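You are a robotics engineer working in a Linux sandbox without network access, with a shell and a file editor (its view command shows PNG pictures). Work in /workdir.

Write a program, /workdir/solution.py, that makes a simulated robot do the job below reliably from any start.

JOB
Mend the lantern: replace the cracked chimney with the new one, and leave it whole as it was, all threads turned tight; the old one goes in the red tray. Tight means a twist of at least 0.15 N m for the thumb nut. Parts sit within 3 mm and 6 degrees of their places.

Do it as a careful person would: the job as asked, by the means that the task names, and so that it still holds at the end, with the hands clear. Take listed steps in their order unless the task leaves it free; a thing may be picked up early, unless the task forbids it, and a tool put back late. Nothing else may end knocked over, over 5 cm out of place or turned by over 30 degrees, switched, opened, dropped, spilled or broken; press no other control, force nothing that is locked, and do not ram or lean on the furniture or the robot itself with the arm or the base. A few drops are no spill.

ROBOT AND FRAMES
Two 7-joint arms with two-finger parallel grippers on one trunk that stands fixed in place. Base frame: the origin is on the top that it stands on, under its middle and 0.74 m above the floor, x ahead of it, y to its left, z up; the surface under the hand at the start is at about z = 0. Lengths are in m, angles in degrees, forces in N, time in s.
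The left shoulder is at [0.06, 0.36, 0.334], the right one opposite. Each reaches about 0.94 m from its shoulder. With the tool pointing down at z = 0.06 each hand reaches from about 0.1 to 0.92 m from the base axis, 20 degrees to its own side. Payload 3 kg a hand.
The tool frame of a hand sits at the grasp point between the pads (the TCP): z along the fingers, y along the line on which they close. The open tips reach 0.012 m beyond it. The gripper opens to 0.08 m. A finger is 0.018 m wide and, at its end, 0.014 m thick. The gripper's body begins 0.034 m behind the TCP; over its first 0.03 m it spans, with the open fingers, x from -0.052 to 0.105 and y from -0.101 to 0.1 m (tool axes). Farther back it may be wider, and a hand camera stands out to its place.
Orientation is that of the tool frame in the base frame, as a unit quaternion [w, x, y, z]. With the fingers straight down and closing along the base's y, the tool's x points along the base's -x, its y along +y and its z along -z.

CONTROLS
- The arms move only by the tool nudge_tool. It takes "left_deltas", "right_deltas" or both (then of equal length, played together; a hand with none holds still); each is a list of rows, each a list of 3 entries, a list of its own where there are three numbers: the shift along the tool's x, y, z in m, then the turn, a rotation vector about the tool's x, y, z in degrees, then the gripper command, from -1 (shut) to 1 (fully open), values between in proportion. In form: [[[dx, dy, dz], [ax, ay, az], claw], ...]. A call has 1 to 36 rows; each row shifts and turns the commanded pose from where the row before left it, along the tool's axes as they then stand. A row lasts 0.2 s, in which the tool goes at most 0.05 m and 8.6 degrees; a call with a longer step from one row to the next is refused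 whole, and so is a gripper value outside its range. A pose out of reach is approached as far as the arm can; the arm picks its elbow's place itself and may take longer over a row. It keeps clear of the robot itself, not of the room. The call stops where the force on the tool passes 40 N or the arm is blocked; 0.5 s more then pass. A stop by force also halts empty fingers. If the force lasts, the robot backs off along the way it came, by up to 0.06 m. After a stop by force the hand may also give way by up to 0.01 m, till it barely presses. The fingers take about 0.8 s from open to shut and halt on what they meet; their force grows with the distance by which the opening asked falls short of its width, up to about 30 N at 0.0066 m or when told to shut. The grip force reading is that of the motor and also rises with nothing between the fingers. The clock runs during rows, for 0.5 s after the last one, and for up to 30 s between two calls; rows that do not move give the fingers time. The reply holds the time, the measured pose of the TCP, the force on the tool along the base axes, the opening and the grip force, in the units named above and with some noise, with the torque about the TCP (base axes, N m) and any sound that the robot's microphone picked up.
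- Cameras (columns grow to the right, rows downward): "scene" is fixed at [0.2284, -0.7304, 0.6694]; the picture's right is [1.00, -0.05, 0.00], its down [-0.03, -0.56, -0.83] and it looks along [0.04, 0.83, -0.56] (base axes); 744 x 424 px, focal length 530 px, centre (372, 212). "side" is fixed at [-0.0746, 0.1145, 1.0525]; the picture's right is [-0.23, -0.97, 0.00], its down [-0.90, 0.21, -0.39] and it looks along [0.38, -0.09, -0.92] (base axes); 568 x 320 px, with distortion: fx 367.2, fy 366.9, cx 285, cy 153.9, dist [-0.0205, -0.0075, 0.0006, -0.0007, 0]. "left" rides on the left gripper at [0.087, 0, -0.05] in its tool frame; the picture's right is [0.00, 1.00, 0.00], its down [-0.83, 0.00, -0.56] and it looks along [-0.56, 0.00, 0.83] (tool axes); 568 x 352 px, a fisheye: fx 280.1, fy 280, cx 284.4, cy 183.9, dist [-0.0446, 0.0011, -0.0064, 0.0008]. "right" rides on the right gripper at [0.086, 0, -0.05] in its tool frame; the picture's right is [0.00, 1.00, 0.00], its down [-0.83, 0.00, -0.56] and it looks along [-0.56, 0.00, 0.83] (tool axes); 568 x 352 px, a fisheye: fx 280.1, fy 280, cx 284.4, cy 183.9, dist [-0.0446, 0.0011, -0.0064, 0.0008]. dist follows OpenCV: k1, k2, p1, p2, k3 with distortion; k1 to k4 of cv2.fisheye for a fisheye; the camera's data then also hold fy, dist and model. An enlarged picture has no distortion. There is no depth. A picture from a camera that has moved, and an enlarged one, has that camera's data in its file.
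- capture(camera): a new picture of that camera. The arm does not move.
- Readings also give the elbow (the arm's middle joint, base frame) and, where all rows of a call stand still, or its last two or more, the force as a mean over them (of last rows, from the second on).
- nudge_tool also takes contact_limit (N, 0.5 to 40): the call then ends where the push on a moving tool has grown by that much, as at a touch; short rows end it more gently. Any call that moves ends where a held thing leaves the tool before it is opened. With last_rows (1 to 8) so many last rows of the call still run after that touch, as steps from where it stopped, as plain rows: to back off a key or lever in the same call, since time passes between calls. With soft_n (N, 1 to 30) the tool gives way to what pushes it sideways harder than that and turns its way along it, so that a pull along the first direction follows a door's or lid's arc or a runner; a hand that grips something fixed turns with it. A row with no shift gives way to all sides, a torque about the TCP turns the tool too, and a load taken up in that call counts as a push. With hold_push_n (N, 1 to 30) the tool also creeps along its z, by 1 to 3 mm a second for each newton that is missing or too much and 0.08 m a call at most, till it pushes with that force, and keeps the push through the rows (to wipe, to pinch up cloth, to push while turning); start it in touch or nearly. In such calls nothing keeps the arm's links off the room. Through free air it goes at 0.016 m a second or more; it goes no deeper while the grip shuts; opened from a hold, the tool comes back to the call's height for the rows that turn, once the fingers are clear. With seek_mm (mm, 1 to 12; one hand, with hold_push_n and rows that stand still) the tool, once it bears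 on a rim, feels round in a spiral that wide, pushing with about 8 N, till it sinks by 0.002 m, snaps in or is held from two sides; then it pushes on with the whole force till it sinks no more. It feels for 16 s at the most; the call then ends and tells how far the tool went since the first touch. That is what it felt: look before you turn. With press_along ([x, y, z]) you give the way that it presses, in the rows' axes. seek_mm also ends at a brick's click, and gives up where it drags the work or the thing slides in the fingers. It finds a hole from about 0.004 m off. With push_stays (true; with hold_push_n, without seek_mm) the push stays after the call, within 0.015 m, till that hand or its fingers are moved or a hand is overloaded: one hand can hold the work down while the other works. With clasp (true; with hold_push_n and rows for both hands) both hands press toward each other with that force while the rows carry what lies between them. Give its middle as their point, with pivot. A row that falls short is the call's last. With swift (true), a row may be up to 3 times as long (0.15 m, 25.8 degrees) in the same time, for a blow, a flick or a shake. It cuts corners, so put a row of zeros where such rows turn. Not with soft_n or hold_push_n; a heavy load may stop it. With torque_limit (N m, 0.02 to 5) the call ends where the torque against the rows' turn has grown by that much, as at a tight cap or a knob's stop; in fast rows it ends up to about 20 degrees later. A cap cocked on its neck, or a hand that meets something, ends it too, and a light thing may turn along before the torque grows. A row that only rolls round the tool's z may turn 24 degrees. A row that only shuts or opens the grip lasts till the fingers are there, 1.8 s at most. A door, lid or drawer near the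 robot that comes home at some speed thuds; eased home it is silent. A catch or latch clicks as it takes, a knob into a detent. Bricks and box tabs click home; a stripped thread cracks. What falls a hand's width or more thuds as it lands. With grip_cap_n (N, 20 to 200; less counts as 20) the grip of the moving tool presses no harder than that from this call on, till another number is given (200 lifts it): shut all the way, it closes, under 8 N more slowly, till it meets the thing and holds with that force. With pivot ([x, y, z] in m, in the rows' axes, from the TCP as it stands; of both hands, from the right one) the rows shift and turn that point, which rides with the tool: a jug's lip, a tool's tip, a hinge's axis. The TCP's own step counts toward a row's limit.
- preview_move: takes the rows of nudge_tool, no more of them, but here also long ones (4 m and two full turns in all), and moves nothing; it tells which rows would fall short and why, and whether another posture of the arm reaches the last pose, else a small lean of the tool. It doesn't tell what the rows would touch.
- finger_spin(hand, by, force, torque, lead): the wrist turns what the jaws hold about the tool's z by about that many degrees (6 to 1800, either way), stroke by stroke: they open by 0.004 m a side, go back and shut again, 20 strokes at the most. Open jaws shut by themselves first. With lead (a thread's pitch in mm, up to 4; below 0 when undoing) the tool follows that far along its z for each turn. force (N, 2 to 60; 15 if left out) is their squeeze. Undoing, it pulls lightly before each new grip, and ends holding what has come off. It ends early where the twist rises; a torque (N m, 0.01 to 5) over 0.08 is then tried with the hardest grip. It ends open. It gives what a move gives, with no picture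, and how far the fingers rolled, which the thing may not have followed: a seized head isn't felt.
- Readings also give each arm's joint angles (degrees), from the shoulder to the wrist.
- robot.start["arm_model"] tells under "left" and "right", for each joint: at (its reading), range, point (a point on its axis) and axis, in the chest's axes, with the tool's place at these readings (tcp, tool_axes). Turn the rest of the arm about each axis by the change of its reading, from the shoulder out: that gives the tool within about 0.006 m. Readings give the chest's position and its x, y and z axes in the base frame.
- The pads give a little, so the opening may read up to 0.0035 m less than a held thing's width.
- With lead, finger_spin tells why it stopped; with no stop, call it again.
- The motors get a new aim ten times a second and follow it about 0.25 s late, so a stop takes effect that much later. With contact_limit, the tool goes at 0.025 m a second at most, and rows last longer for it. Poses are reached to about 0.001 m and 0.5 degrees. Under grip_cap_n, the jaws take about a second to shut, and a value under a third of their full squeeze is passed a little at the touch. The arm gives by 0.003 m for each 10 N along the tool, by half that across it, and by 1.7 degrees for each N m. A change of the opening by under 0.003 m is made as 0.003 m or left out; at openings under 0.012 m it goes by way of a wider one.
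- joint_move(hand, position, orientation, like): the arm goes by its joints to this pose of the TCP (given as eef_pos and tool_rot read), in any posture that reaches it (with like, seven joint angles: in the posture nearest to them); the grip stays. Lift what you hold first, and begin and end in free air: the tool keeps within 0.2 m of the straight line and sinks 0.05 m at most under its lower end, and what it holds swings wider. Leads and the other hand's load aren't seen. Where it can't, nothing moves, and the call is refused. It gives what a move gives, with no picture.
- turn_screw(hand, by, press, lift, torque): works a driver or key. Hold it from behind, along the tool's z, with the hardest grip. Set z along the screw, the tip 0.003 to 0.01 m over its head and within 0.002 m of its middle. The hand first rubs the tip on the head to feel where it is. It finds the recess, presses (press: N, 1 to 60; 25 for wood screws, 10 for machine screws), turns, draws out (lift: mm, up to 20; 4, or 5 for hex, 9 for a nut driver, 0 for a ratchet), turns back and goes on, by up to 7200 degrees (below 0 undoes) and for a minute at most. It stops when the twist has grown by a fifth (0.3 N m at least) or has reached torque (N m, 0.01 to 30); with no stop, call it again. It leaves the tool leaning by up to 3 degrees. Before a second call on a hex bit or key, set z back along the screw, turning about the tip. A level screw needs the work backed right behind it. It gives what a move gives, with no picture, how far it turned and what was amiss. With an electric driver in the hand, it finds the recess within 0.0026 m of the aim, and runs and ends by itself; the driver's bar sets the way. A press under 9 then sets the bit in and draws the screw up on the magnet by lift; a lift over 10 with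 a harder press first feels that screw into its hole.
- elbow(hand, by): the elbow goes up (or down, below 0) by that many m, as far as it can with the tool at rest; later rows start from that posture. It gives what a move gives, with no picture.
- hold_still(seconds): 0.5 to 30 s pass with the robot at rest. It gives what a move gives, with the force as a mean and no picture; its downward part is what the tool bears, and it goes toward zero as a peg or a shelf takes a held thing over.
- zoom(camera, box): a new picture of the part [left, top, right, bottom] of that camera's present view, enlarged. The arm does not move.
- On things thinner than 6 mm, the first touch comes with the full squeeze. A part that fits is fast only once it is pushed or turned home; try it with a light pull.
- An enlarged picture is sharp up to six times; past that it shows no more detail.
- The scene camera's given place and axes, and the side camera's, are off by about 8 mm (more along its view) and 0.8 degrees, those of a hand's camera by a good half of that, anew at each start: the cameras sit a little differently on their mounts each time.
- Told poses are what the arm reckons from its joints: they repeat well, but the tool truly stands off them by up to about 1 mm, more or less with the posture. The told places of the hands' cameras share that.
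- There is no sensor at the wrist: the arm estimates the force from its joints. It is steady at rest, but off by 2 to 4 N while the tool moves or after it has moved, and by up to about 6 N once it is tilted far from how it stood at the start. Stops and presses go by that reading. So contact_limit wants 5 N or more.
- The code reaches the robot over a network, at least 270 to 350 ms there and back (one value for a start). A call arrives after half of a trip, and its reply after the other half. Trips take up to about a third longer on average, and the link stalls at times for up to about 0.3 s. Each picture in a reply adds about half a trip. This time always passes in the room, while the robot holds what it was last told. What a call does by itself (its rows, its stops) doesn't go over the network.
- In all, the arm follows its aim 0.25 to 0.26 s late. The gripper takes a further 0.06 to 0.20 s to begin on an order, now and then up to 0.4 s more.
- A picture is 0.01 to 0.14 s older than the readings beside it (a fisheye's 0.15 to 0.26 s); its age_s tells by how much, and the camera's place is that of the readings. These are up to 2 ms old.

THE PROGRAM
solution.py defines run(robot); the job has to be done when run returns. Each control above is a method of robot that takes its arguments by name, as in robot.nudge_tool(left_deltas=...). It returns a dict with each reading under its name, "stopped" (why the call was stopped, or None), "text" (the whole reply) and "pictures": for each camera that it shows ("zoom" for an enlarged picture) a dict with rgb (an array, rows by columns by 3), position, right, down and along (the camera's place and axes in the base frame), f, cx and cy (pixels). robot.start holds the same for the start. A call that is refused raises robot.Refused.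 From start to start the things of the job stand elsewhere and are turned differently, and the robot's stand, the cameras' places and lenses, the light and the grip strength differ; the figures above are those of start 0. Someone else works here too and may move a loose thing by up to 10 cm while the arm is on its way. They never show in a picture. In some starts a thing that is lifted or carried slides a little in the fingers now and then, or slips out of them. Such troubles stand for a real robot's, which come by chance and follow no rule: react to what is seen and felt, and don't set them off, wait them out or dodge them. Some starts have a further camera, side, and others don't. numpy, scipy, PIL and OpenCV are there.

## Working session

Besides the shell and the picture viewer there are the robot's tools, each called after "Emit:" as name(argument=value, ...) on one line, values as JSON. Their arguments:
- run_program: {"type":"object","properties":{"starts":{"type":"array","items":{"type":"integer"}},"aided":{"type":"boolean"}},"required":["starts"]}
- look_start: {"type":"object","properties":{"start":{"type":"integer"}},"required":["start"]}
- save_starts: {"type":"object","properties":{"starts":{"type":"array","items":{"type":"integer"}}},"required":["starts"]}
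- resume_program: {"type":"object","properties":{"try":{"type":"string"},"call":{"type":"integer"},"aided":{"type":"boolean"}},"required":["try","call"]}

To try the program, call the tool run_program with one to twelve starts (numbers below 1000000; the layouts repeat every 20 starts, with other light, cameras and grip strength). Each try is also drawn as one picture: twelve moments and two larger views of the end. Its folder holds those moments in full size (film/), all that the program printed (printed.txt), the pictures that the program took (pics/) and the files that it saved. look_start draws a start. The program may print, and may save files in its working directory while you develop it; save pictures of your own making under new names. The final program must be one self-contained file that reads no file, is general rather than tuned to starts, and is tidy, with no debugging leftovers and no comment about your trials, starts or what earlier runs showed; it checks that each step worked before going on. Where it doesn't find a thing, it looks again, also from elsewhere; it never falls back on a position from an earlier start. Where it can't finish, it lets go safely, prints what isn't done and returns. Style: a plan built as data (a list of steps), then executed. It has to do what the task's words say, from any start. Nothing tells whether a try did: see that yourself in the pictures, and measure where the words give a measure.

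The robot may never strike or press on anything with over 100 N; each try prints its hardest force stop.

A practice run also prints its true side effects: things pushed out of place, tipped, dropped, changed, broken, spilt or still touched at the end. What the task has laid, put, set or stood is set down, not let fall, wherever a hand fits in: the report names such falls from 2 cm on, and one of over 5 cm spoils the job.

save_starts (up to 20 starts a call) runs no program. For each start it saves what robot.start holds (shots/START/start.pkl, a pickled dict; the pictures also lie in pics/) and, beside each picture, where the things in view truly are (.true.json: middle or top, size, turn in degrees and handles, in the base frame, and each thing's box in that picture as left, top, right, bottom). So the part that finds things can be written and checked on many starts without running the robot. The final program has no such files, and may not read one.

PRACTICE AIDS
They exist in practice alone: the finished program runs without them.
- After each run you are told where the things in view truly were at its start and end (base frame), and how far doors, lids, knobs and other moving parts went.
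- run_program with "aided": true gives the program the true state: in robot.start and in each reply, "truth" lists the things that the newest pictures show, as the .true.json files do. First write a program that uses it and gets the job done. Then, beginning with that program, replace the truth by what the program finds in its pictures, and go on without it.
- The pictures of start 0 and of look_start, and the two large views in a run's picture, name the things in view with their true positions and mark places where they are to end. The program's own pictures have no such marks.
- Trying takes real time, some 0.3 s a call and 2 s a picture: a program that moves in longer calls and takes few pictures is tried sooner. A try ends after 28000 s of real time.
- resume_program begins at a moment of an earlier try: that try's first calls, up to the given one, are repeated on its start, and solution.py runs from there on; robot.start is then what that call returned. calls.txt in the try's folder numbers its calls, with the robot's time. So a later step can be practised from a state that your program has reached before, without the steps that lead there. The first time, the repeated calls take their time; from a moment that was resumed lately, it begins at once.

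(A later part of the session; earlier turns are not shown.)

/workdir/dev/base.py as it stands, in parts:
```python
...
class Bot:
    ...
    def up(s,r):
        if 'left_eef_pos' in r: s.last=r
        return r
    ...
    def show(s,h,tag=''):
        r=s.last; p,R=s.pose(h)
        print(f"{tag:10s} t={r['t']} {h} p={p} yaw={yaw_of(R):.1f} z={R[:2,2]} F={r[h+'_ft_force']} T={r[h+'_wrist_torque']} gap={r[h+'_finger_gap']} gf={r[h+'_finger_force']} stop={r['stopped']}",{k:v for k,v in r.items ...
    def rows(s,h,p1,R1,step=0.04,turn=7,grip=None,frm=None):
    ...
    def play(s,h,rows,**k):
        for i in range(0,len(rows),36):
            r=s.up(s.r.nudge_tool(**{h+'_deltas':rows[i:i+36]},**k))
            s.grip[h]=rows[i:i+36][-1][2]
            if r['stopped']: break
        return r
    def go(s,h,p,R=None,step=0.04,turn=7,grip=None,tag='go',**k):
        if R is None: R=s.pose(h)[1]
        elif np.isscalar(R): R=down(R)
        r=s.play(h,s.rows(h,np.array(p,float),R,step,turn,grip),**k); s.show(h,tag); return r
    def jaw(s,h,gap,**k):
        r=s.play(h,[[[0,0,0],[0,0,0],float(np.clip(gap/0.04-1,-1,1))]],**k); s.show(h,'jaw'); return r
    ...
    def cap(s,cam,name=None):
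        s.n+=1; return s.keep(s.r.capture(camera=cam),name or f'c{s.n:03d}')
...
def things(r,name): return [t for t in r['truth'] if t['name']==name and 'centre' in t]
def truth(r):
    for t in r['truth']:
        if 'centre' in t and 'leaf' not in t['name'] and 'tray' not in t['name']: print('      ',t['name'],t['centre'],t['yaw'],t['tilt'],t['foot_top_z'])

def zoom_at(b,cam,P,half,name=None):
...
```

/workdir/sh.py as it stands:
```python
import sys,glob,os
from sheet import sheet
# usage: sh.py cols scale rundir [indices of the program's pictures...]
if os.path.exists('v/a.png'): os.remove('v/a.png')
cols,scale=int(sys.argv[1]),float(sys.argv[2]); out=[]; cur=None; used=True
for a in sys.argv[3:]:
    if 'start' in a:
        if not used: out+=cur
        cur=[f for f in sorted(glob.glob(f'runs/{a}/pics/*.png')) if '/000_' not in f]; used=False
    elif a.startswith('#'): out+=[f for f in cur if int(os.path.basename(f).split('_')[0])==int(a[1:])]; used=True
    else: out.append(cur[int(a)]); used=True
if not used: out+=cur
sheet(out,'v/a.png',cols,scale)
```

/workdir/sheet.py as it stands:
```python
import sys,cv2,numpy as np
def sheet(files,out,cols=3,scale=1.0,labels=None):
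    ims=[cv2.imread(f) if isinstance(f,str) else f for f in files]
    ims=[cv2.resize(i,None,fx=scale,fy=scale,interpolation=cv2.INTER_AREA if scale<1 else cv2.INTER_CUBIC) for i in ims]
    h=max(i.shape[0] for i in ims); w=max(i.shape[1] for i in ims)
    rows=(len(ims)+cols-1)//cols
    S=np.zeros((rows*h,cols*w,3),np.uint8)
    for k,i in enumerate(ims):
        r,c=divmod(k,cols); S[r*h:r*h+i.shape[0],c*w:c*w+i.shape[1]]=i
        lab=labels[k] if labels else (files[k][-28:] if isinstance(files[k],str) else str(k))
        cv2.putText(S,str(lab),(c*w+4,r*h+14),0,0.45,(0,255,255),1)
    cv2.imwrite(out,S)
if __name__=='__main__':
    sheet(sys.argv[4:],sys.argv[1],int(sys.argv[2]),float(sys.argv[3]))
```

View /workdir/v/a.png

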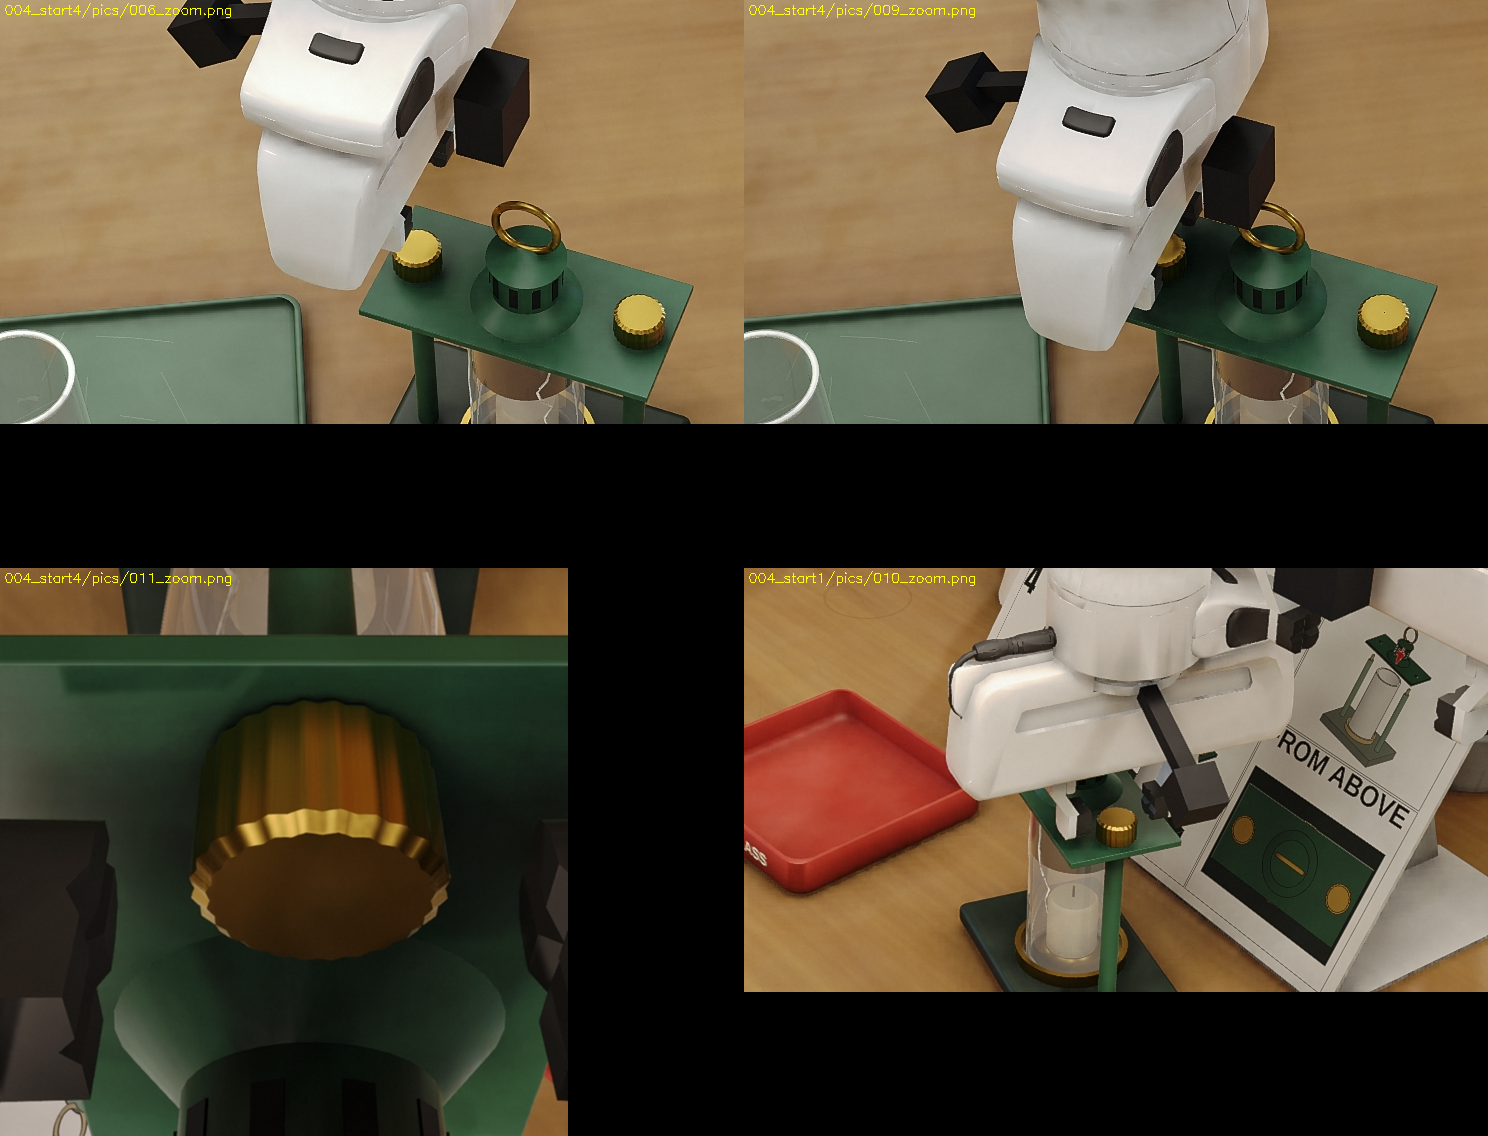

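```bash
cd /workdir; cat > dev/e1.py <<'E'
def run(robot):
    b=Bot(robot)
    L=np.array(things(robot.start,'lantern foot')[0]['centre']); yaw=things(robot.start,'lantern foot')[0]['yaw']
    ax=np.array([np.cos(np.radians(yaw)),np.sin(np.radians(yaw)),0]); print(yaw)
    N=L-0.056*ax; psi=(yaw+180+180)%360-180
    b.go('left',[0.4,0.45,0.40],0)
    b.go('right',[N[0],N[1],0.33],psi,grip=-0.1)
    b.go('right',[N[0],N[1],0.20],psi,step=0.02)
    for d in (0,10,20,40,50,55,60,70,-10,-20,-45,-55,-65):
        b.go('right',[N[0],N[1],0.185],psi+d,tag='')
        b.go('right',[N[0],N[1],0.156],psi+d,step=0.002,contact_limit=5,tag=f'DOWN {d}')
        if d in (0,50): zoom_at(b,'scene',[N[0],N[1],0.2],60)
        if d==0: b.cap('right')
        b.go('right',[N[0],N[1],0.185],psi+d,tag='')
    truth(b.last)
E
cat dev/base.py dev/e1.py > solution.py
```

```text
(no output)
```

Emit:
run_program(starts=[4], aided=true)

```text
start 4: the program ran to its end; ended at 91 s after 45 calls; force stops 0; side effects: none; picture: runs/005_start4/film.png
truly, at the start (base frame, m): lantern foot middle [0.308, 0.038, 0.077], turned -119.0 degrees; new chimney middle [0.308, -0.207, 0.067], turned -92.0 degrees; lantern hood middle [0.308, 0.038, 0.179], turned -119.0 degrees; thumb nut middle [0.335, 0.087, 0.153], turned -119.0 degrees; thumb nut middle [0.281, -0.011, 0.153], turned -119.0 degrees; cracked chimney middle [0.308, 0.038, 0.08], turned -119.0 degrees; red tray top [0.277, 0.324, 0.005], turned -85.0 degrees; lantern leaflet middle [0.529, 0.047, 0.133], turned -82.0 degrees
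truly, at the end (base frame, m): lantern foot middle [0.308, 0.038, 0.077], turned -119.0 degrees; new chimney middle [0.308, -0.207, 0.067], turned -92.0 degrees; lantern hood middle [0.308, 0.038, 0.179], turned -119.0 degrees; thumb nut middle [0.335, 0.087, 0.153], turned -119.0 degrees; thumb nut middle [0.281, -0.011, 0.153], turned -119.0 degrees; cracked chimney middle [0.308, 0.038, 0.08], turned -119.0 degrees; red tray top [0.277, 0.324, 0.005], turned -85.0 degrees; lantern leaflet middle [0.529, 0.047, 0.133], turned -82.0 degrees; red tray middle [0.277, 0.324, 0.015], turned -85.0 degrees; spares tray middle [0.279, -0.176, 0.006], turned -92.0 degrees; blender plug middle [0.683, 0.77, 0.28], turned -90.0 degrees; breakfast plate middle [0.295, 0.83, 0.196], turned 0.0 degrees; blender middle [0.54, 0.85, 0.26], turned -90.0 degrees
3, -0.23] gap=0.0361 gf=0.1 stop=stopped in row 15 (right hand): the force on the tool changed by as much as was asked; the commanded pose now lies on the row's line, as far along as the tool got {"right joints allow a turn about the tool's z of": [70.0, -290.0]}
           t=79.6 right p=[0.335  0.0864 0.1846] yaw=15.7 z=[-0.0008  0.0059] F=[0.1, 1.2, 0.1] T=[-0.04, -0.17, -0.35] gap=0.0361 gf=0.1 stop=None {"right joints allow a turn about the tool's z of": [70.0, -290.0]}
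           t=80.8 right p=[0.3352 0.0873 0.1849] yaw=5.8 z=[-0.0017 -0.0061] F=[-1.2, -0.2, 1.4] T=[0.09, -0.17, -0.16] gap=0.0361 gf=0.1 stop=None {"right joints allow a turn about the tool's z of": [60.0, -300.0]}
DOWN -55   t=84.6 right p=[0.3349 0.0878 0.1583] yaw=5.8 z=[-0.0001  0.002 ] F=[0.1, 0.2, 3.6] T=[0.08, 0.06, -0.23] gap=0.0364 gf=0.4 stop=None {"right joints allow a turn about the tool's z of": [60.0, -300.0]}
           t=85.6 right p=[0.3351 0.0867 0.1832] yaw=6.4 z=[0.0019 0.0021] F=[-1.7, 1.1, -0.6] T=[0.01, -0.39, -0.31] gap=0.0361 gf=0.1 stop=None {"right joints allow a turn about the tool's z of": [60.0, -300.0]}
           t=86.9 right p=[0.3349 0.0871 0.1857] yaw=-4.4 z=[0.0001 0.002 ] F=[-0.7, -0.3, 0.1] T=[0.12, -0.28, -0.26] gap=0.0361 gf=0.1 stop=None {"right joints allow a turn about the tool's z of": [50.0, -310.0]}
DOWN -65   t=89.8 right p=[0.3361 0.0871 0.1682] yaw=-4.1 z=[-0.0041 -0.0019] F=[0.0, 1.2, 0.1] T=[-0.02, -0.08, -0.11] gap=0.0361 gf=0.2 stop=stopped in row 11 (right hand): the force on the tool changed by as much as was asked; the commanded pose now lies on the row's line, as far along as the tool got {"right joints allow a turn about the tool's z of": [50.0, -310.0]}
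           t=90.9 right p=[0.3339 0.0865 0.1846] yaw=-3.6 z=[ 0.0059 -0.0022] F=[-1.1, 1.1, 2.1] T=[-0.16, -0.24, -0.22] gap=0.0361 gf=0.0 stop=None {"right joints allow a turn about the tool's z of": [50.0, -310.0]}
       lantern foot [0.308, 0.038, 0.077] -119.0 0 [0.0, 0.153]
       new chimney [0.308, -0.207, 0.067] -92.0 0 [0.005, 0.128]
       lantern hood [0.308, 0.038, 0.179] -119.0 0 [0.142, 0.216]
       thumb nut [0.335, 0.087, 0.153] -119.0 0 [0.146, 0.16]
       thumb nut [0.281, -0.011, 0.153] -119.0 0 [0.146, 0.16]
       cracked chimney [0.308, 0.038, 0.08] -119.0 0 [0.018, 0.141]
       blender plug [0.683, 0.77, 0.28] -90.0 90 [0.26, 0.3]
       breakfast plate [0.295, 0.83, 0.196] 0.0 0 [0.185, 0.207]
       blender [0.54, 0.85, 0.26] -90.0 0 [0.185, 0.335]
```

```bash
cd /workdir; grep DOWN runs/005_start4/printed.txt | cut -c1-190; python3 sh.py 2 1.0 005_start4
```

```text
DOWN 0     t=13.2 right p=[0.3349 0.0866 0.1583] yaw=61.0 z=[-0.0017 -0.001 ] F=[-0.4, 1.1, 1.5] T=[0.08, -0.27, -0.27] gap=0.0361 gf=0.1 stop=stopped in row 15 (right hand): the force on th
DOWN 10    t=21.0 right p=[0.3356 0.087  0.1582] yaw=71.0 z=[-0.0012  0.0016] F=[-1.8, 1.1, 2.8] T=[-0.04, -0.32, -0.24] gap=0.0361 gf=0.0 stop=stopped in row 15 (right hand): the force on t
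DOWN 20    t=27.3 right p=[0.3351 0.0868 0.1584] yaw=81.1 z=[ 0.0028 -0.0002] F=[0.3, -0.1, 1.8] T=[0.03, 0.23, -0.33] gap=0.0361 gf=0.0 stop=stopped in row 15 (right hand): the force on the
DOWN 40    t=33.8 right p=[0.3357 0.0868 0.1582] yaw=100.9 z=[-0.0028 -0.0003] F=[-1.9, 0.2, 2.8] T=[-0.01, -0.22, -0.24] gap=0.0361 gf=0.0 stop=stopped in row 15 (right hand): the force on 
DOWN 50    t=40.0 right p=[0.3354 0.0875 0.1582] yaw=111.0 z=[ 0.0016 -0.0011] F=[0.7, 1.2, 1.1] T=[-0.1, -0.07, -0.2] gap=0.0361 gf=0.1 stop=stopped in row 15 (right hand): the force on the
DOWN 55    t=46.6 right p=[0.3351 0.087  0.1584] yaw=116.0 z=[-0.0011 -0.0017] F=[-1.0, 1.6, 2.9] T=[-0.16, -0.13, -0.38] gap=0.0361 gf=0.1 stop=stopped in row 15 (right hand): the force on 
DOWN 60    t=52.5 right p=[0.3352 0.0875 0.1589] yaw=120.8 z=[-0.0035  0.002 ] F=[0.5, 1.1, 1.9] T=[0.02, 0.11, -0.18] gap=0.0361 gf=0.1 stop=stopped in row 15 (right hand): the force on the
DOWN 70    t=57.1 right p=[0.3347 0.0878 0.1753] yaw=131.1 z=[ 0. -0.] F=[-0.2, 0.8, 1.5] T=[0.01, -0.08, -0.21] gap=0.0361 gf=0.1 stop=stopped in row 8 (right hand): the force on the tool c
DOWN -10   t=65.4 right p=[0.3355 0.0878 0.1584] yaw=51.1 z=[-0.0009 -0.0027] F=[0.0, 0.4, 0.5] T=[0.1, -0.12, -0.11] gap=0.0361 gf=0.0 stop=stopped in row 15 (right hand): the force on the 
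DOWN -20   t=71.8 right p=[0.3348 0.0863 0.1582] yaw=41.3 z=[-0.0019 -0.0007] F=[-1.0, 0.7, 0.7] T=[-0.09, -0.04, -0.28] gap=0.0361 gf=0.1 stop=stopped in row 15 (right hand): the force on t
DOWN -45   t=78.5 right p=[0.3354 0.0871 0.1583] yaw=16.3 z=[-0.0014 -0.0042] F=[-1.3, -1.1, 2.7] T=[0.19, -0.23, -0.23] gap=0.0361 gf=0.1 stop=stopped in row 15 (right hand): the force on t
DOWN -55   t=84.6 right p=[0.3349 0.0878 0.1583] yaw=5.8 z=[-0.0001  0.002 ] F=[0.1, 0.2, 3.6] T=[0.08, 0.06, -0.23] gap=0.0364 gf=0.4 stop=None {"right joints allow a turn about the tool's 
DOWN -65   t=89.8 right p=[0.3361 0.0871 0.1682] yaw=-4.1 z=[-0.0041 -0.0019] F=[0.0, 1.2, 0.1] T=[-0.02, -0.08, -0.11] gap=0.0361 gf=0.2 stop=stopped in row 11 (right hand): the force on th
```

View /workdir/v/a.png

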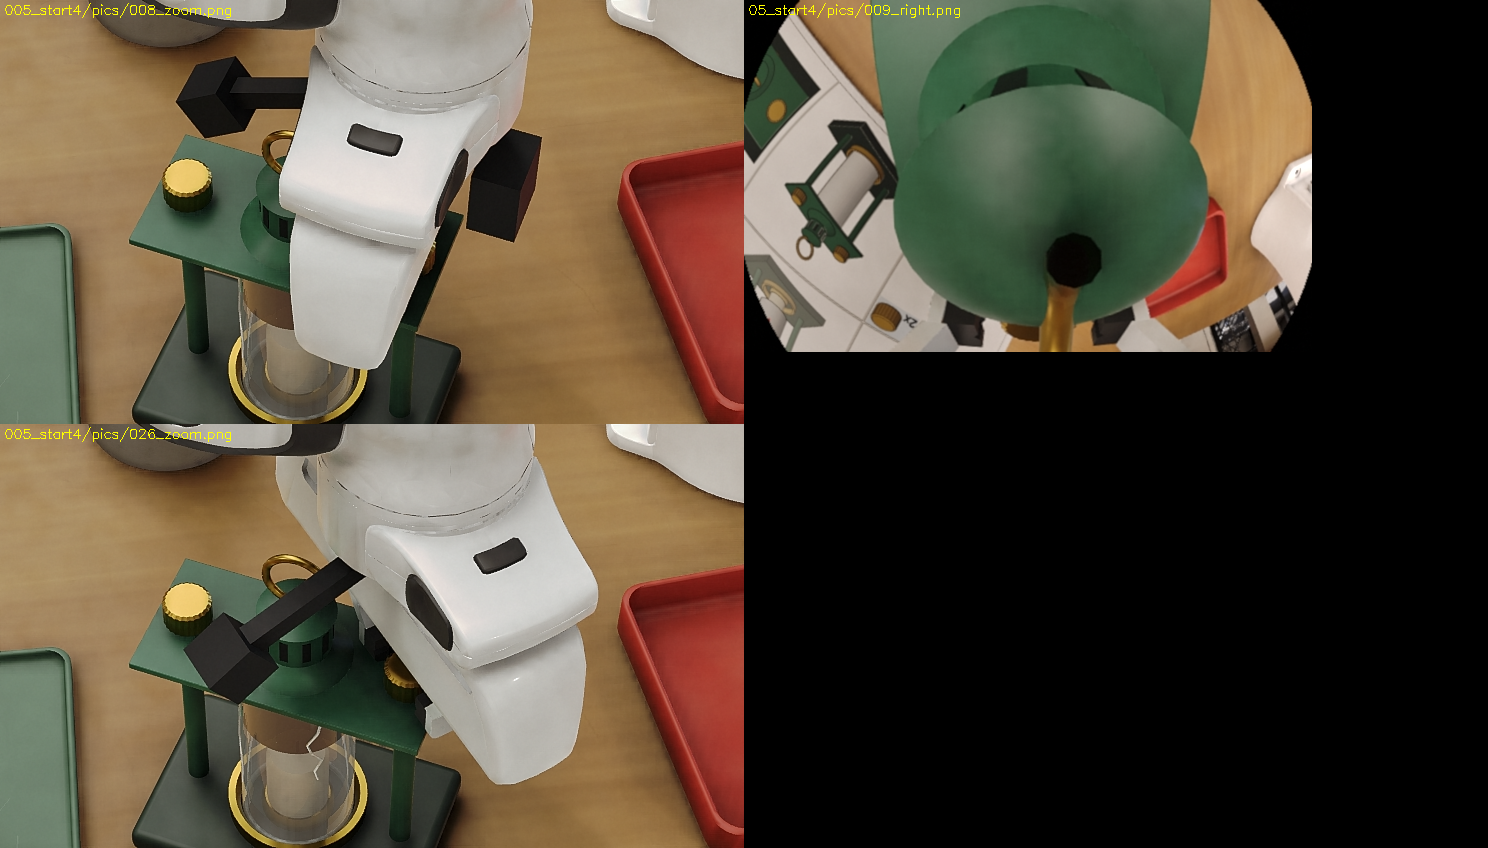

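```bash
cd /workdir; python3 - <<'E'
s=open('dev/base.py').read()
s=s.replace("""stop={r['stopped']}",{k:v for k,v in r.items() if not k.startswith(('left_','right_','chest','head','truth','pict','text','stopped','t','arm_m'))})""","""stop={str(r['stopped'])[:70]}",{k:v for k,v in r.items() if not k.startswith(('left_','right_','chest','head','truth','pict','text','stopped','arm_m')) and k!='t' and 'allow' not in k} or '')""")
s+='''
def brief(r,names=('thumb nut','lantern foot')):
    print('        ',' | '.join(f"{t['name'][-5:]} {t['centre']} y{t['yaw']} t{t['tilt']}" for t in r['truth'] if t['name'] in names and 'centre' in t))
'''
open('dev/base.py','w').write(s)
E
cat > dev/e1.py <<'E'
def run(robot):
    b=Bot(robot); h='right'
    L=np.array(things(robot.start,'lantern foot')[0]['centre']); yaw=things(robot.start,'lantern foot')[0]['yaw']
    ax=np.array([np.cos(np.radians(yaw)),np.sin(np.radians(yaw)),0]); print(yaw)
    N=L-0.056*ax; psi=(yaw+180+180)%360-180
    b.go('left',[0.4,0.45,0.40],0)
    b.go(h,[N[0],N[1],0.33],psi-45,grip=-0.15)
    b.go(h,[N[0],N[1],0.19],psi-45,step=0.02)
    z=0.161
    b.go(h,[N[0],N[1],z],psi-45,step=0.005)
    for i in range(10):
        b.jaw(h,0.0); brief(b.last)
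        if i==0:
            for k in range(1,6):
                b.go(h,[N[0],N[1],z],psi-45+3*k,turn=1.5,tag='turn'); brief(b.last)
        b.go(h,[N[0],N[1],z],psi+45,turn=8,tag='turn'); brief(b.last)
        b.jaw(h,0.034); brief(b.last)
        b.go(h,[N[0],N[1],z],psi-45,turn=8,tag='back')
    truth(b.last)
E
cat dev/base.py dev/e1.py > solution.py
```

```text
(no output)
```

Emit:
run_program(starts=[4], aided=true)

```text
start 4: the program ran to its end; ended at 113 s after 49 calls; force stops 0; side effects: lant hood is still touched; lant nut0 is still touched; picture: runs/006_start4/film.png
truly, at the start (base frame, m): lantern foot middle [0.308, 0.038, 0.077], turned -119.0 degrees; new chimney middle [0.308, -0.207, 0.067], turned -92.0 degrees; lantern hood middle [0.308, 0.038, 0.179], turned -119.0 degrees; thumb nut middle [0.335, 0.087, 0.153], turned -119.0 degrees; thumb nut middle [0.281, -0.011, 0.153], turned -119.0 degrees; cracked chimney middle [0.308, 0.038, 0.08], turned -119.0 degrees; red tray top [0.277, 0.324, 0.005], turned -85.0 degrees; lantern leaflet middle [0.529, 0.047, 0.133], turned -82.0 degrees
truly, at the end (base frame, m): lantern foot middle [0.311, 0.044, 0.077], turned -117.0 degrees; new chimney middle [0.308, -0.207, 0.067], turned -92.0 degrees; lantern hood middle [0.311, 0.045, 0.179], turned -117.0 degrees; thumb nut middle [0.337, 0.094, 0.155], turned 1.0 degrees; thumb nut middle [0.286, -0.005, 0.153], turned -117.0 degrees; cracked chimney middle [0.312, 0.044, 0.08], turned -118.0 degrees; red tray top [0.277, 0.324, 0.005], turned -85.0 degrees; lantern leaflet middle [0.529, 0.047, 0.133], turned -82.0 degrees; red tray middle [0.277, 0.324, 0.015], turned -85.0 degrees; spares tray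 middle [0.279, -0.176, 0.006], turned -92.0 degrees; blender plug middle [0.683, 0.77, 0.28], turned -90.0 degrees; breakfast plate middle [0.295, 0.83, 0.196], turned 0.0 degrees; blender middle [0.54, 0.85, 0.26], turned -90.0 degrees
.0876 0.1612] yaw=16.0 z=[0.0037 0.0025] F=[0.8, 8.2, 1.7] T=[0.03, -0.28, -0.2] gap=0.0229 gf=32.1 stop=None 
          foot [0.311, 0.041, 0.077] y-119.0 t0 | b nut [0.338, 0.09, 0.156] y-118.0 t0 | b nut [0.284, -0.008, 0.153] y-119.0 t0
turn       t=97.1 right p=[0.3366 0.0861 0.1615] yaw=105.8 z=[ 0. -0.] F=[5.8, 9.0, 1.3] T=[-0.01, -0.18, -0.22] gap=0.0229 gf=32.0 stop=None 
          foot [0.31, 0.043, 0.077] y-117.0 t0 | b nut [0.335, 0.093, 0.156] y-29.0 t0 | b nut [0.284, -0.007, 0.153] y-117.0 t0
jaw        t=99.2 right p=[0.337  0.0868 0.1606] yaw=105.7 z=[-0.0028 -0.0004] F=[-1.3, 1.7, 0.5] T=[-0.04, -0.12, -0.19] gap=0.0338 gf=0.0 stop=None 
          foot [0.31, 0.043, 0.077] y-117.0 t0 | b nut [0.335, 0.093, 0.155] y-29.0 t0 | b nut [0.285, -0.007, 0.153] y-117.0 t0
back       t=102.4 right p=[0.3318 0.0859 0.1602] yaw=16.3 z=[-0.0051 -0.0068] F=[-4.5, 3.3, -0.5] T=[0.23, -0.36, -0.31] gap=0.0343 gf=1.9 stop=None 
jaw        t=103.8 right p=[0.334  0.0859 0.1611] yaw=16.1 z=[-0.0037 -0.0025] F=[1.8, 7.3, 0.4] T=[0.06, -0.22, -0.29] gap=0.0229 gf=32.8 stop=None 
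          foot [0.313, 0.04, 0.077] y-120.0 t0 | b nut [0.341, 0.088, 0.156] y-58.0 t0 | b nut [0.285, -0.009, 0.153] y-120.0 t0
turn       t=107.0 right p=[0.3355 0.0868 0.1615] yaw=106.1 z=[ 0.0072 -0.0004] F=[5.9, 8.0, 0.8] T=[0.17, -0.08, -0.16] gap=0.0229 gf=32.8 stop=None 
          foot [0.309, 0.044, 0.077] y-116.0 t0 | b nut [0.333, 0.094, 0.156] y31.0 t0 | b nut [0.285, -0.007, 0.153] y-116.0 t0
jaw        t=109.1 right p=[0.3361 0.0875 0.1608] yaw=105.7 z=[0.0056 0.0008] F=[-1.5, 0.4, 1.1] T=[0.12, -0.21, -0.1] gap=0.0338 gf=0.0 stop=None 
          foot [0.309, 0.045, 0.077] y-116.0 t0 | b nut [0.334, 0.095, 0.155] y31.0 t0 | b nut [0.285, -0.006, 0.153] y-116.0 t0
back       t=112.4 right p=[0.3323 0.0864 0.1606] yaw=16.6 z=[-0.0037 -0.0026] F=[0.5, 8.0, -2.3] T=[-0.08, -0.27, -0.28] gap=0.0346 gf=2.7 stop=None 
       lantern foot [0.311, 0.044, 0.077] -117.0 0 [0.0, 0.153]
       new chimney [0.308, -0.207, 0.067] -92.0 0 [0.005, 0.128]
       lantern hood [0.311, 0.045, 0.179] -117.0 0 [0.142, 0.216]
       thumb nut [0.337, 0.094, 0.155] 1.0 0 [0.148, 0.162]
       thumb nut [0.286, -0.005, 0.153] -117.0 0 [0.146, 0.16]
       cracked chimney [0.312, 0.044, 0.08] -118.0 0 [0.018, 0.141]
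       blender plug [0.683, 0.77, 0.28] -90.0 90 [0.26, 0.3]
       breakfast plate [0.295, 0.83, 0.196] 0.0 0 [0.185, 0.207]
       blender [0.54, 0.85, 0.26] -90.0 0 [0.185, 0.335]
```

```bash
cd /workdir; cut -c1-200 runs/006_start4/printed.txt | sed 's/right p=//; s/stop=None//' | head -75
```

```text
-119.0
go         t=1.7 left p=[0.3996 0.45   0.4007] yaw=-0.1 z=[ 0.002 -0.002] F=[-0.4, -0.8, 0.4] T=[0.03, -0.11, 0.13] gap=0.0801 gf=0.1  
go         t=5.5 [0.3356 0.0868 0.3304] yaw=15.9 z=[ 0.0023 -0.0017] F=[0.8, 0.7, 0.7] T=[0.06, -0.09, -0.2] gap=0.0343 gf=0.0  
go         t=8.0 [0.335  0.0876 0.1897] yaw=15.9 z=[ 0.0003 -0.002 ] F=[-0.7, 1.3, 0.5] T=[-0.04, -0.27, -0.25] gap=0.0343 gf=0.1  
go         t=10.0 [0.3347 0.0862 0.1611] yaw=15.9 z=[ 0.0003 -0.002 ] F=[0.5, 1.8, -0.5] T=[-0.02, -0.07, -0.28] gap=0.0343 gf=0.0  
jaw        t=11.5 [0.3353 0.087  0.161 ] yaw=16.4 z=[-0.0028  0.0057] F=[1.8, 3.1, 0.8] T=[0.1, -0.18, -0.19] gap=0.0226 gf=31.5  
          foot [0.308, 0.038, 0.077] y-119.0 t0 | b nut [0.335, 0.087, 0.153] y-119.0 t0 | b nut [0.281, -0.011, 0.153] y-119.0 t0
turn       t=12.7 [0.3353 0.087  0.161 ] yaw=18.5 z=[0.002  0.0003] F=[0.7, 4.4, 1.3] T=[0.07, -0.27, -0.33] gap=0.0226 gf=31.8  
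          foot [0.308, 0.038, 0.077] y-119.0 t0 | b nut [0.335, 0.087, 0.153] y-117.0 t0 | b nut [0.281, -0.011, 0.153] y-119.0 t0
turn       t=14.1 [0.3353 0.087  0.161 ] yaw=22.0 z=[0.0016 0.0023] F=[0.6, 5.7, 0.2] T=[0.01, -0.02, -0.28] gap=0.0226 gf=31.5  
          foot [0.308, 0.038, 0.077] y-119.0 t0 | b nut [0.335, 0.087, 0.153] y-113.0 t0 | b nut [0.281, -0.011, 0.153] y-119.0 t0
turn       t=15.3 [0.3353 0.087  0.161 ] yaw=25.1 z=[0. 0.] F=[2.8, 3.4, 0.3] T=[0.22, -0.05, -0.3] gap=0.0226 gf=32.2  
          foot [0.308, 0.038, 0.077] y-119.0 t0 | b nut [0.335, 0.087, 0.153] y-110.0 t0 | b nut [0.281, -0.011, 0.153] y-119.0 t0
turn       t=16.6 [0.3353 0.087  0.161 ] yaw=28.0 z=[-0.0015 -0.0024] F=[2.1, 2.9, 0.8] T=[0.27, -0.12, -0.22] gap=0.0226 gf=32.0  
          foot [0.308, 0.038, 0.077] y-119.0 t0 | b nut [0.335, 0.087, 0.153] y-107.0 t0 | b nut [0.281, -0.011, 0.153] y-119.0 t0
turn       t=17.8 [0.3353 0.0869 0.161 ] yaw=31.1 z=[0. 0.] F=[3.4, 4.8, 0.6] T=[-0.14, -0.04, -0.29] gap=0.0226 gf=31.8  
          foot [0.308, 0.038, 0.077] y-119.0 t0 | b nut [0.335, 0.087, 0.153] y-104.0 t0 | b nut [0.281, -0.011, 0.153] y-119.0 t0
turn       t=20.6 [0.3355 0.0868 0.1612] yaw=105.8 z=[-0.0032  0.0024] F=[2.3, 5.1, 2.9] T=[-0.16, -0.25, -0.08] gap=0.0226 gf=32.1  
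          foot [0.308, 0.038, 0.077] y-119.0 t0 | b nut [0.335, 0.087, 0.153] y-30.0 t0 | b nut [0.281, -0.011, 0.153] y-119.0 t0
jaw        t=23.0 [0.3346 0.0869 0.161 ] yaw=105.8 z=[-0.0032  0.0024] F=[-1.3, 0.6, 1.5] T=[-0.09, -0.25, -0.12] gap=0.0338 gf=0.1  
          foot [0.308, 0.038, 0.077] y-119.0 t0 | b nut [0.335, 0.087, 0.153] y-30.0 t0 | b nut [0.281, -0.011, 0.153] y-119.0 t0
back       t=26.2 [0.3341 0.087  0.1613] yaw=15.9 z=[ 0.0025 -0.0037] F=[0.6, 0.5, -0.3] T=[-0.05, 0.18, -0.05] gap=0.0338 gf=0.0  
jaw        t=27.7 [0.3338 0.0866 0.1613] yaw=16.1 z=[ 0.0025 -0.0037] F=[0.4, 1.6, 1.3] T=[-0.12, 0.1, -0.12] gap=0.0226 gf=32.3  
          foot [0.308, 0.038, 0.077] y-119.0 t0 | b nut [0.335, 0.087, 0.153] y-29.0 t0 | b nut [0.281, -0.011, 0.153] y-119.0 t0
turn       t=30.9 [0.3361 0.0853 0.1613] yaw=105.8 z=[ 0.0024 -0.0068] F=[0.6, -6.5, 1.5] T=[0.01, 0.09, -0.18] gap=0.0226 gf=31.9  
          foot [0.308, 0.038, 0.077] y-119.0 t0 | b nut [0.335, 0.087, 0.153] y60.0 t0 | b nut [0.281, -0.011, 0.153] y-119.0 t0
jaw        t=32.6 [0.3361 0.0853 0.1613] yaw=105.8 z=[ 0.0036 -0.0052] F=[-0.6, 1.2, -0.2] T=[-0.02, 0.08, -0.18] gap=0.0338 gf=0.0  
          foot [0.308, 0.038, 0.077] y-119.0 t0 | b nut [0.335, 0.087, 0.153] y60.0 t0 | b nut [0.281, -0.011, 0.153] y-119.0 t0
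back       t=35.8 [0.3339 0.0889 0.1608] yaw=16.0 z=[-0.0006  0.004 ] F=[-1.0, -1.0, 0.5] T=[0.27, -0.08, -0.34] gap=0.0338 gf=0.1  
jaw        t=37.0 [0.3345 0.0877 0.1603] yaw=15.9 z=[-0.0006  0.004 ] F=[0.7, -3.4, 0.8] T=[0.2, -0.11, -0.33] gap=0.0229 gf=32.5  
          foot [0.309, 0.039, 0.077] y-118.0 t0 | b nut [0.335, 0.088, 0.153] y61.0 t0 | b nut [0.283, -0.011, 0.153] y-118.0 t0
turn       t=40.2 [0.3355 0.087  0.1607] yaw=105.8 z=[-0.0036 -0.0048] F=[2.6, -2.4, 0.2] T=[0.2, -0.17, -0.17] gap=0.0229 gf=31.8  
          foot [0.309, 0.039, 0.077] y-118.0 t0 | b nut [0.335, 0.088, 0.154] y151.0 t0 | b nut [0.283, -0.011, 0.153] y-118.0 t0
jaw        t=41.5 [0.3347 0.0883 0.1625] yaw=106.4 z=[-0.0036 -0.0048] F=[-0.8, 0.8, 0.4] T=[0.05, -0.28, -0.24] gap=0.0338 gf=0.2  
          foot [0.309, 0.039, 0.077] y-118.0 t0 | b nut [0.335, 0.088, 0.154] y151.0 t0 | b nut [0.283, -0.011, 0.153] y-118.0 t0
back       t=44.8 [0.3346 0.0866 0.1607] yaw=15.7 z=[-0.0025  0.0037] F=[-1.4, 0.8, 0.6] T=[-0.01, -0.4, -0.16] gap=0.0338 gf=0.0  
jaw        t=46.2 [0.336  0.088  0.1608] yaw=15.7 z=[-0.0008  0.0059] F=[0.5, 4.4, 0.8] T=[-0.06, -0.44, -0.14] gap=0.0226 gf=31.2  
          foot [0.309, 0.039, 0.077] y-118.0 t0 | b nut [0.336, 0.088, 0.154] y151.0 t0 | b nut [0.283, -0.01, 0.153] y-118.0 t0
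turn       t=49.5 [0.336  0.0879 0.1611] yaw=106.1 z=[-0.0044  0.0008] F=[1.8, 7.2, 0.8] T=[0.02, -0.19, -0.07] gap=0.0226 gf=32.1  
          foot [0.309, 0.039, 0.077] y-118.0 t0 | b nut [0.336, 0.088, 0.154] y-118.0 t0 | b nut [0.283, -0.01, 0.153] y-118.0 t0
jaw        t=51.1 [0.3361 0.0879 0.161 ] yaw=106.1 z=[-0.0044  0.0008] F=[-0.9, 0.3, 1.2] T=[-0.01, -0.19, -0.07] gap=0.0338 gf=0.1  
          foot [0.309, 0.039, 0.077] y-118.0 t0 | b nut [0.336, 0.088, 0.154] y-118.0 t0 | b nut [0.283, -0.01, 0.153] y-118.0 t0
back       t=54.3 [0.3332 0.0845 0.1615] yaw=15.9 z=[ 0.0045 -0.0034] F=[0.5, 0.7, 2.6] T=[0.07, -0.07, -0.28] gap=0.0338 gf=0.1  
jaw        t=55.6 [0.3339 0.0862 0.1613] yaw=16.1 z=[ 0.0042 -0.0014] F=[2.8, 7.4, 2.6] T=[0.04, -0.12, -0.21] gap=0.0226 gf=32.2  
          foot [0.31, 0.039, 0.077] y-119.0 t0 | b nut [0.337, 0.088, 0.154] y-118.0 t0 | b nut [0.283, -0.01, 0.153] y-119.0 t0
turn       t=58.8 [0.3359 0.0861 0.1616] yaw=105.7 z=[0.0024 0.0032] F=[3.2, 3.1, -0.6] T=[-0.28, -0.06, -0.26] gap=0.0226 gf=31.3  
          foot [0.309, 0.04, 0.077] y-117.0 t0 | b nut [0.335, 0.09, 0.154] y-29.0 t0 | b nut [0.283, -0.01, 0.153] y-117.0 t0
jaw        t=60.5 [0.3358 0.0862 0.1615] yaw=105.7 z=[0.0012 0.0016] F=[-0.9, 0.3, -1.5] T=[-0.22, -0.13, -0.24] gap=0.0338 gf=0.1  
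          foot [0.309, 0.04, 0.077] y-117.0 t0 | b nut [0.335, 0.09, 0.154] y-29.0 t0 | b nut [0.283, -0.01, 0.153] y-117.0 t0
back       t=63.7 [0.3338 0.0863 0.1609] yaw=16.0 z=[-0.0003  0.002 ] F=[0.6, 2.1, 0.8] T=[-0.02, 0.16, -0.1] gap=0.0338 gf=0.0  
jaw        t=65.0 [0.3337 0.0882 0.1608] yaw=16.2 z=[0.0017 0.0023] F=[2.6, 8.0, 0.0] T=[-0.02, 0.1, -0.12] gap=0.0229 gf=32.0  
          foot [0.31, 0.04, 0.077] y-118.0 t0 | b nut [0.336, 0.089, 0.154] y-29.0 t0 | b nut [0.283, -0.01, 0.153] y-118.0 t0
turn       t=68.2 [0.3369 0.0862 0.1613] yaw=105.6 z=[ 0. -0.] F=[5.5, 6.4, 1.2] T=[0.21, -0.01, -0.17] gap=0.0229 gf=32.0  
          foot [0.31, 0.04, 0.077] y-118.0 t0 | b nut [0.336, 0.089, 0.155] y61.0 t0 | b nut [0.283, -0.01, 0.153] y-118.0 t0
jaw        t=70.3 [0.3371 0.0867 0.1609] yaw=105.6 z=[ 0. -0.] F=[0.2, 1.1, 0.5] T=[0.01, -0.06, -0.18] gap=0.0338 gf=0.1  
          foot [0.31, 0.04, 0.077] y-118.0 t0 | b nut [0.336, 0.089, 0.154] y61.0 t0 | b nut [0.283, -0.009, 0.153] y-118.0 t0
back       t=73.6 [0.3331 0.0848 0.1612] yaw=16.4 z=[-0.0057 -0.0028] F=[-0.6, 0.0, 0.5] T=[0.23, -0.21, -0.1] gap=0.0338 gf=0.1  
jaw        t=75.0 [0.3339 0.0871 0.1614] yaw=16.3 z=[-0.0059 -0.0009] F=[1.0, 7.6, 1.3] T=[0.26, -0.21, -0.06] gap=0.0229 gf=31.9  
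          foot [0.311, 0.04, 0.077] y-119.0 t0 | b nut [0.337, 0.089, 0.155] y61.0 t0 | b nut [0.284, -0.01, 0.153] y-119.0 t0
turn       t=78.3 [0.3363 0.0866 0.1614] yaw=105.8 z=[0.0012 0.0016] F=[3.4, 7.2, -0.2] T=[-0.19, 0.03, -0.15] gap=0.0229 gf=32.2  
          foot [0.309, 0.041, 0.077] y-117.0 t0 | b nut [0.335, 0.091, 0.155] y151.0 t0 | b nut [0.284, -0.009, 0.153] y-117.0 t0
jaw        t=79.9 [0.3365 0.0868 0.1612] yaw=105.8 z=[0.0028 0.0004] F=[0.1, 0.7, -0.1] T=[-0.14, 0.01, -0.11] gap=0.0338 gf=0.0  
          foot [0.309, 0.041, 0.077] y-117.0 t0 | b nut [0.335, 0.091, 0.155] y151.0 t0 | b nut [0.284, -0.008, 0.153] y-117.0 t0
back       t=83.1 [0.3331 0.085  0.1608] yaw=15.6 z=[0. 0.] F=[1.4, 0.5, 1.1] T=[0.28, 0.12, -0.2] gap=0.0338 gf=0.3  
jaw        t=84.6 [0.3336 0.0875 0.1622] yaw=16.0 z=[0.0017 0.0023] F=[3.1, 10.3, 0.8] T=[0.24, 0.12, -0.14] gap=0.0229 gf=31.9  
          foot [0.311, 0.04, 0.077] y-118.0 t1 | b nut [0.337, 0.089, 0.156] y151.0 t1 | b nut [0.284, -0.009, 0.153] y-118.0 t1
turn       t=87.8 [0.3375 0.0872 0.1612] yaw=105.8 z=[ 0.0032 -0.0024] F=[5.3, 7.1, -1.2] T=[-0.02, -0.18, -0.34] gap=0.0229 gf=31.9  
          foot [0.31, 0.042, 0.077] y-118.0 t0 | b nut [0.336, 0.091, 0.155] y-119.0 t0 | b nut [0.284, -0.008, 0.153] y-118.0 t0
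jaw        t=89.4 [0.3376 0.0872 0.1612] yaw=105.8 z=[ 0.0016 -0.0012] F=[-1.0, 0.4, -1.5] T=[-0.02, -0.05, -0.32] gap=0.0338 gf=0.0  
          foot [0.31, 0.042, 0.077] y-118.0 t0 | b nut [0.336, 0.091, 0.155] y-119.0 t0 | b nut [0.284, -0.008, 0.153] y-118.0 t0
back       t=92.7 [0.3323 0.0845 0.1607] yaw=15.9 z=[0. 0.] F=[1.5, 0.1, 0.6] T=[0.08, -0.27, -0.16] gap=0.0338 gf=0.4  
jaw        t=93.9 [0.3325 0.0876 0.1612] yaw=16.0 z=[0.0037 0.0025] F=[0.8, 8.2, 1.7] T=[0.03, -0.28, -0.2] gap=0.0229 gf=32.1  
          foot [0.311, 0.041, 0.077] y-119.0 t0 | b nut [0.338, 0.09, 0.156] y-118.0 t0 | b nut [0.284, -0.008, 0.153] y-119.0 t0
turn       t=97.1 [0.3366 0.0861 0.1615] yaw=105.8 z=[ 0. -0.] F=[5.8, 9.0, 1.3] T=[-0.01, -0.18, -0.22] gap=0.0229 gf=32.0  
          foot [0.31, 0.043, 0.077] y-117.0 t0 | b nut [0.335, 0.093, 0.156] y-29.0 t0 | b nut [0.284, -0.007, 0.153] y-117.0 t0
```

```bash
cd /workdir; cat > dev/e1.py <<'E'
def run(robot):
    b=Bot(robot); h='right'
    b.go('left',[0.4,0.45,0.40],0)
    b.go(h,[0.335,0.087,0.30],16,grip=-0.15)
    g=-0.15; Z=[0,0,0]
    for sp,n in ((7.5,12),(22.5,4)):
        for k in range(2):
            b.play(h,[[Z,[0,0,-sp],g]]*n); b.show(h,f'+{sp}')
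            b.up(robot.hold_still(seconds=1)); b.show(h,'still')
            b.play(h,[[Z,[0,0,sp],g]]*n); b.show(h,f'-{sp}')
    for k in range(4):
        b.play(h,[[[0.0003,0,0],Z,g]]); b.show(h,'x.3')
    for k in range(4):
        b.play(h,[[[-0.0003,0,0],Z,g]]); b.show(h,'-x.3')
    b.play(h,[[Z,Z,g]]*6); b.show(h,'zero')
    for by in (-90,-45,-360,90,360):
        r=b.up(robot.finger_spin(hand=h,by=by,lead=-1 if by<0 else 1)); b.show(h,f'spin {by}')
E
cat dev/base.py dev/e1.py > solution.py
```

```text
(no output)
```

Emit:
run_program(starts=[4])

```text
start 4: the program ran to its end; ended at 56 s after 28 calls; force stops 0; side effects: none; picture: runs/007_start4/film.png
truly, at the start (base frame, m): lantern foot middle [0.308, 0.038, 0.077], turned -119.0 degrees; new chimney middle [0.308, -0.207, 0.067], turned -92.0 degrees; lantern hood middle [0.308, 0.038, 0.179], turned -119.0 degrees; thumb nut middle [0.335, 0.087, 0.153], turned -119.0 degrees; thumb nut middle [0.281, -0.011, 0.153], turned -119.0 degrees; cracked chimney middle [0.308, 0.038, 0.08], turned -119.0 degrees; red tray top [0.277, 0.324, 0.005], turned -85.0 degrees; lantern leaflet middle [0.529, 0.047, 0.133], turned -82.0 degrees
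truly, at the end (base frame, m): lantern foot middle [0.308, 0.038, 0.077], turned -119.0 degrees; new chimney middle [0.308, -0.207, 0.067], turned -92.0 degrees; lantern hood middle [0.308, 0.038, 0.179], turned -119.0 degrees; thumb nut middle [0.335, 0.087, 0.153], turned -119.0 degrees; thumb nut middle [0.281, -0.011, 0.153], turned -119.0 degrees; cracked chimney middle [0.308, 0.038, 0.08], turned -119.0 degrees; red tray top [0.277, 0.324, 0.005], turned -85.0 degrees; lantern leaflet middle [0.529, 0.047, 0.133], turned -82.0 degrees; red tray middle [0.277, 0.324, 0.015], turned -85.0 degrees; spares tray middle [0.279, -0.176, 0.006], turned -92.0 degrees; blender plug middle [0.683, 0.77, 0.28], turned -90.0 degrees; breakfast plate middle [0.295, 0.83, 0.196], turned 0.0 degrees; blender middle [0.54, 0.85, 0.26], turned -90.0 degrees
.2, 0.7, 1.6] T=[-0.18, -0.26, -0.29] gap=0.0343 gf=0.1 stop=None 
x.3        t=34.0 right p=[0.3352 0.0873 0.2998] yaw=15.9 z=[-0.002  -0.0003] F=[-1.7, 0.6, 1.0] T=[-0.14, -0.18, -0.27] gap=0.0343 gf=0.0 stop=None 
x.3        t=35.0 right p=[0.3352 0.0872 0.2999] yaw=15.9 z=[-0.002  -0.0003] F=[-1.7, 0.6, 1.0] T=[-0.14, -0.18, -0.28] gap=0.0343 gf=0.1 stop=None 
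x.3        t=36.1 right p=[0.3343 0.0874 0.3   ] yaw=15.9 z=[-0.002  -0.0003] F=[-1.3, 0.0, 0.9] T=[-0.08, -0.13, -0.27] gap=0.0343 gf=0.0 stop=None 
x.3        t=37.1 right p=[0.3341 0.0866 0.3   ] yaw=15.9 z=[-0.002  -0.0003] F=[-1.4, 0.8, -0.4] T=[-0.08, -0.07, -0.25] gap=0.0343 gf=0.1 stop=None 
-x.3       t=38.1 right p=[0.3341 0.0866 0.2999] yaw=15.9 z=[-0.002  -0.0003] F=[-1.4, 0.8, -0.3] T=[-0.08, -0.08, -0.24] gap=0.0343 gf=0.0 stop=None 
-x.3       t=39.1 right p=[0.3341 0.0866 0.2999] yaw=15.9 z=[-0.002  -0.0003] F=[-1.4, 0.8, -0.3] T=[-0.09, -0.08, -0.24] gap=0.0343 gf=0.2 stop=None 
-x.3       t=40.2 right p=[0.3354 0.0874 0.2997] yaw=15.9 z=[-0.002  -0.0003] F=[-0.1, 1.1, -0.1] T=[-0.07, 0.02, -0.23] gap=0.0343 gf=0.0 stop=None 
-x.3       t=41.2 right p=[0.3354 0.0874 0.2998] yaw=15.9 z=[-0.002  -0.0003] F=[-0.2, 1.1, -0.2] T=[-0.07, 0.02, -0.24] gap=0.0343 gf=0.0 stop=None 
zero       t=43.3 right p=[0.3354 0.0874 0.2997] yaw=15.9 z=[-0.002  -0.0003] F=[-0.1, 1.1, -0.1] T=[-0.08, 0.02, -0.24] gap=0.0343 gf=0.1 stop=None 
spin -90   t=46.8 right p=[0.3354 0.0874 0.2996] yaw=15.9 z=[-0.002  -0.0003] F=[-0.2, 1.1, -0.1] T=[-0.09, 0.01, -0.23] gap=0.0 gf=17.5 stop=the jaws are shut, and hold nothing {'fingers rolled': 0.0, 'strokes': 0}
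spin -45   t=49.1 right p=[0.3354 0.0874 0.2996] yaw=15.9 z=[-0.002  -0.0003] F=[-0.2, 1.1, -0.1] T=[-0.09, 0.01, -0.24] gap=0.0 gf=16.8 stop=the jaws are shut, and hold nothing {'fingers rolled': 0.0, 'strokes': 0}
spin -360  t=51.4 right p=[0.3354 0.0874 0.2996] yaw=15.9 z=[-0.002  -0.0003] F=[-0.2, 1.1, -0.2] T=[-0.09, 0.01, -0.24] gap=0.0 gf=17.2 stop=the jaws are shut, and hold nothing {'fingers rolled': 0.0, 'strokes': 0}
spin 90    t=53.8 right p=[0.3354 0.0874 0.2996] yaw=15.9 z=[-0.002  -0.0003] F=[-0.2, 1.1, -0.1] T=[-0.08, 0.01, -0.24] gap=0.0 gf=17.5 stop=the jaws are shut, and hold nothing {'fingers rolled': 0.0, 'strokes': 0}
spin 360   t=56.1 right p=[0.3354 0.0874 0.2996] yaw=15.9 z=[-0.002  -0.0003] F=[-0.1, 1.1, -0.2] T=[-0.09, 0.02, -0.23] gap=0.0 gf=17.1 stop=the jaws are shut, and hold nothing {'fingers rolled': 0.0, 'strokes': 0}
```

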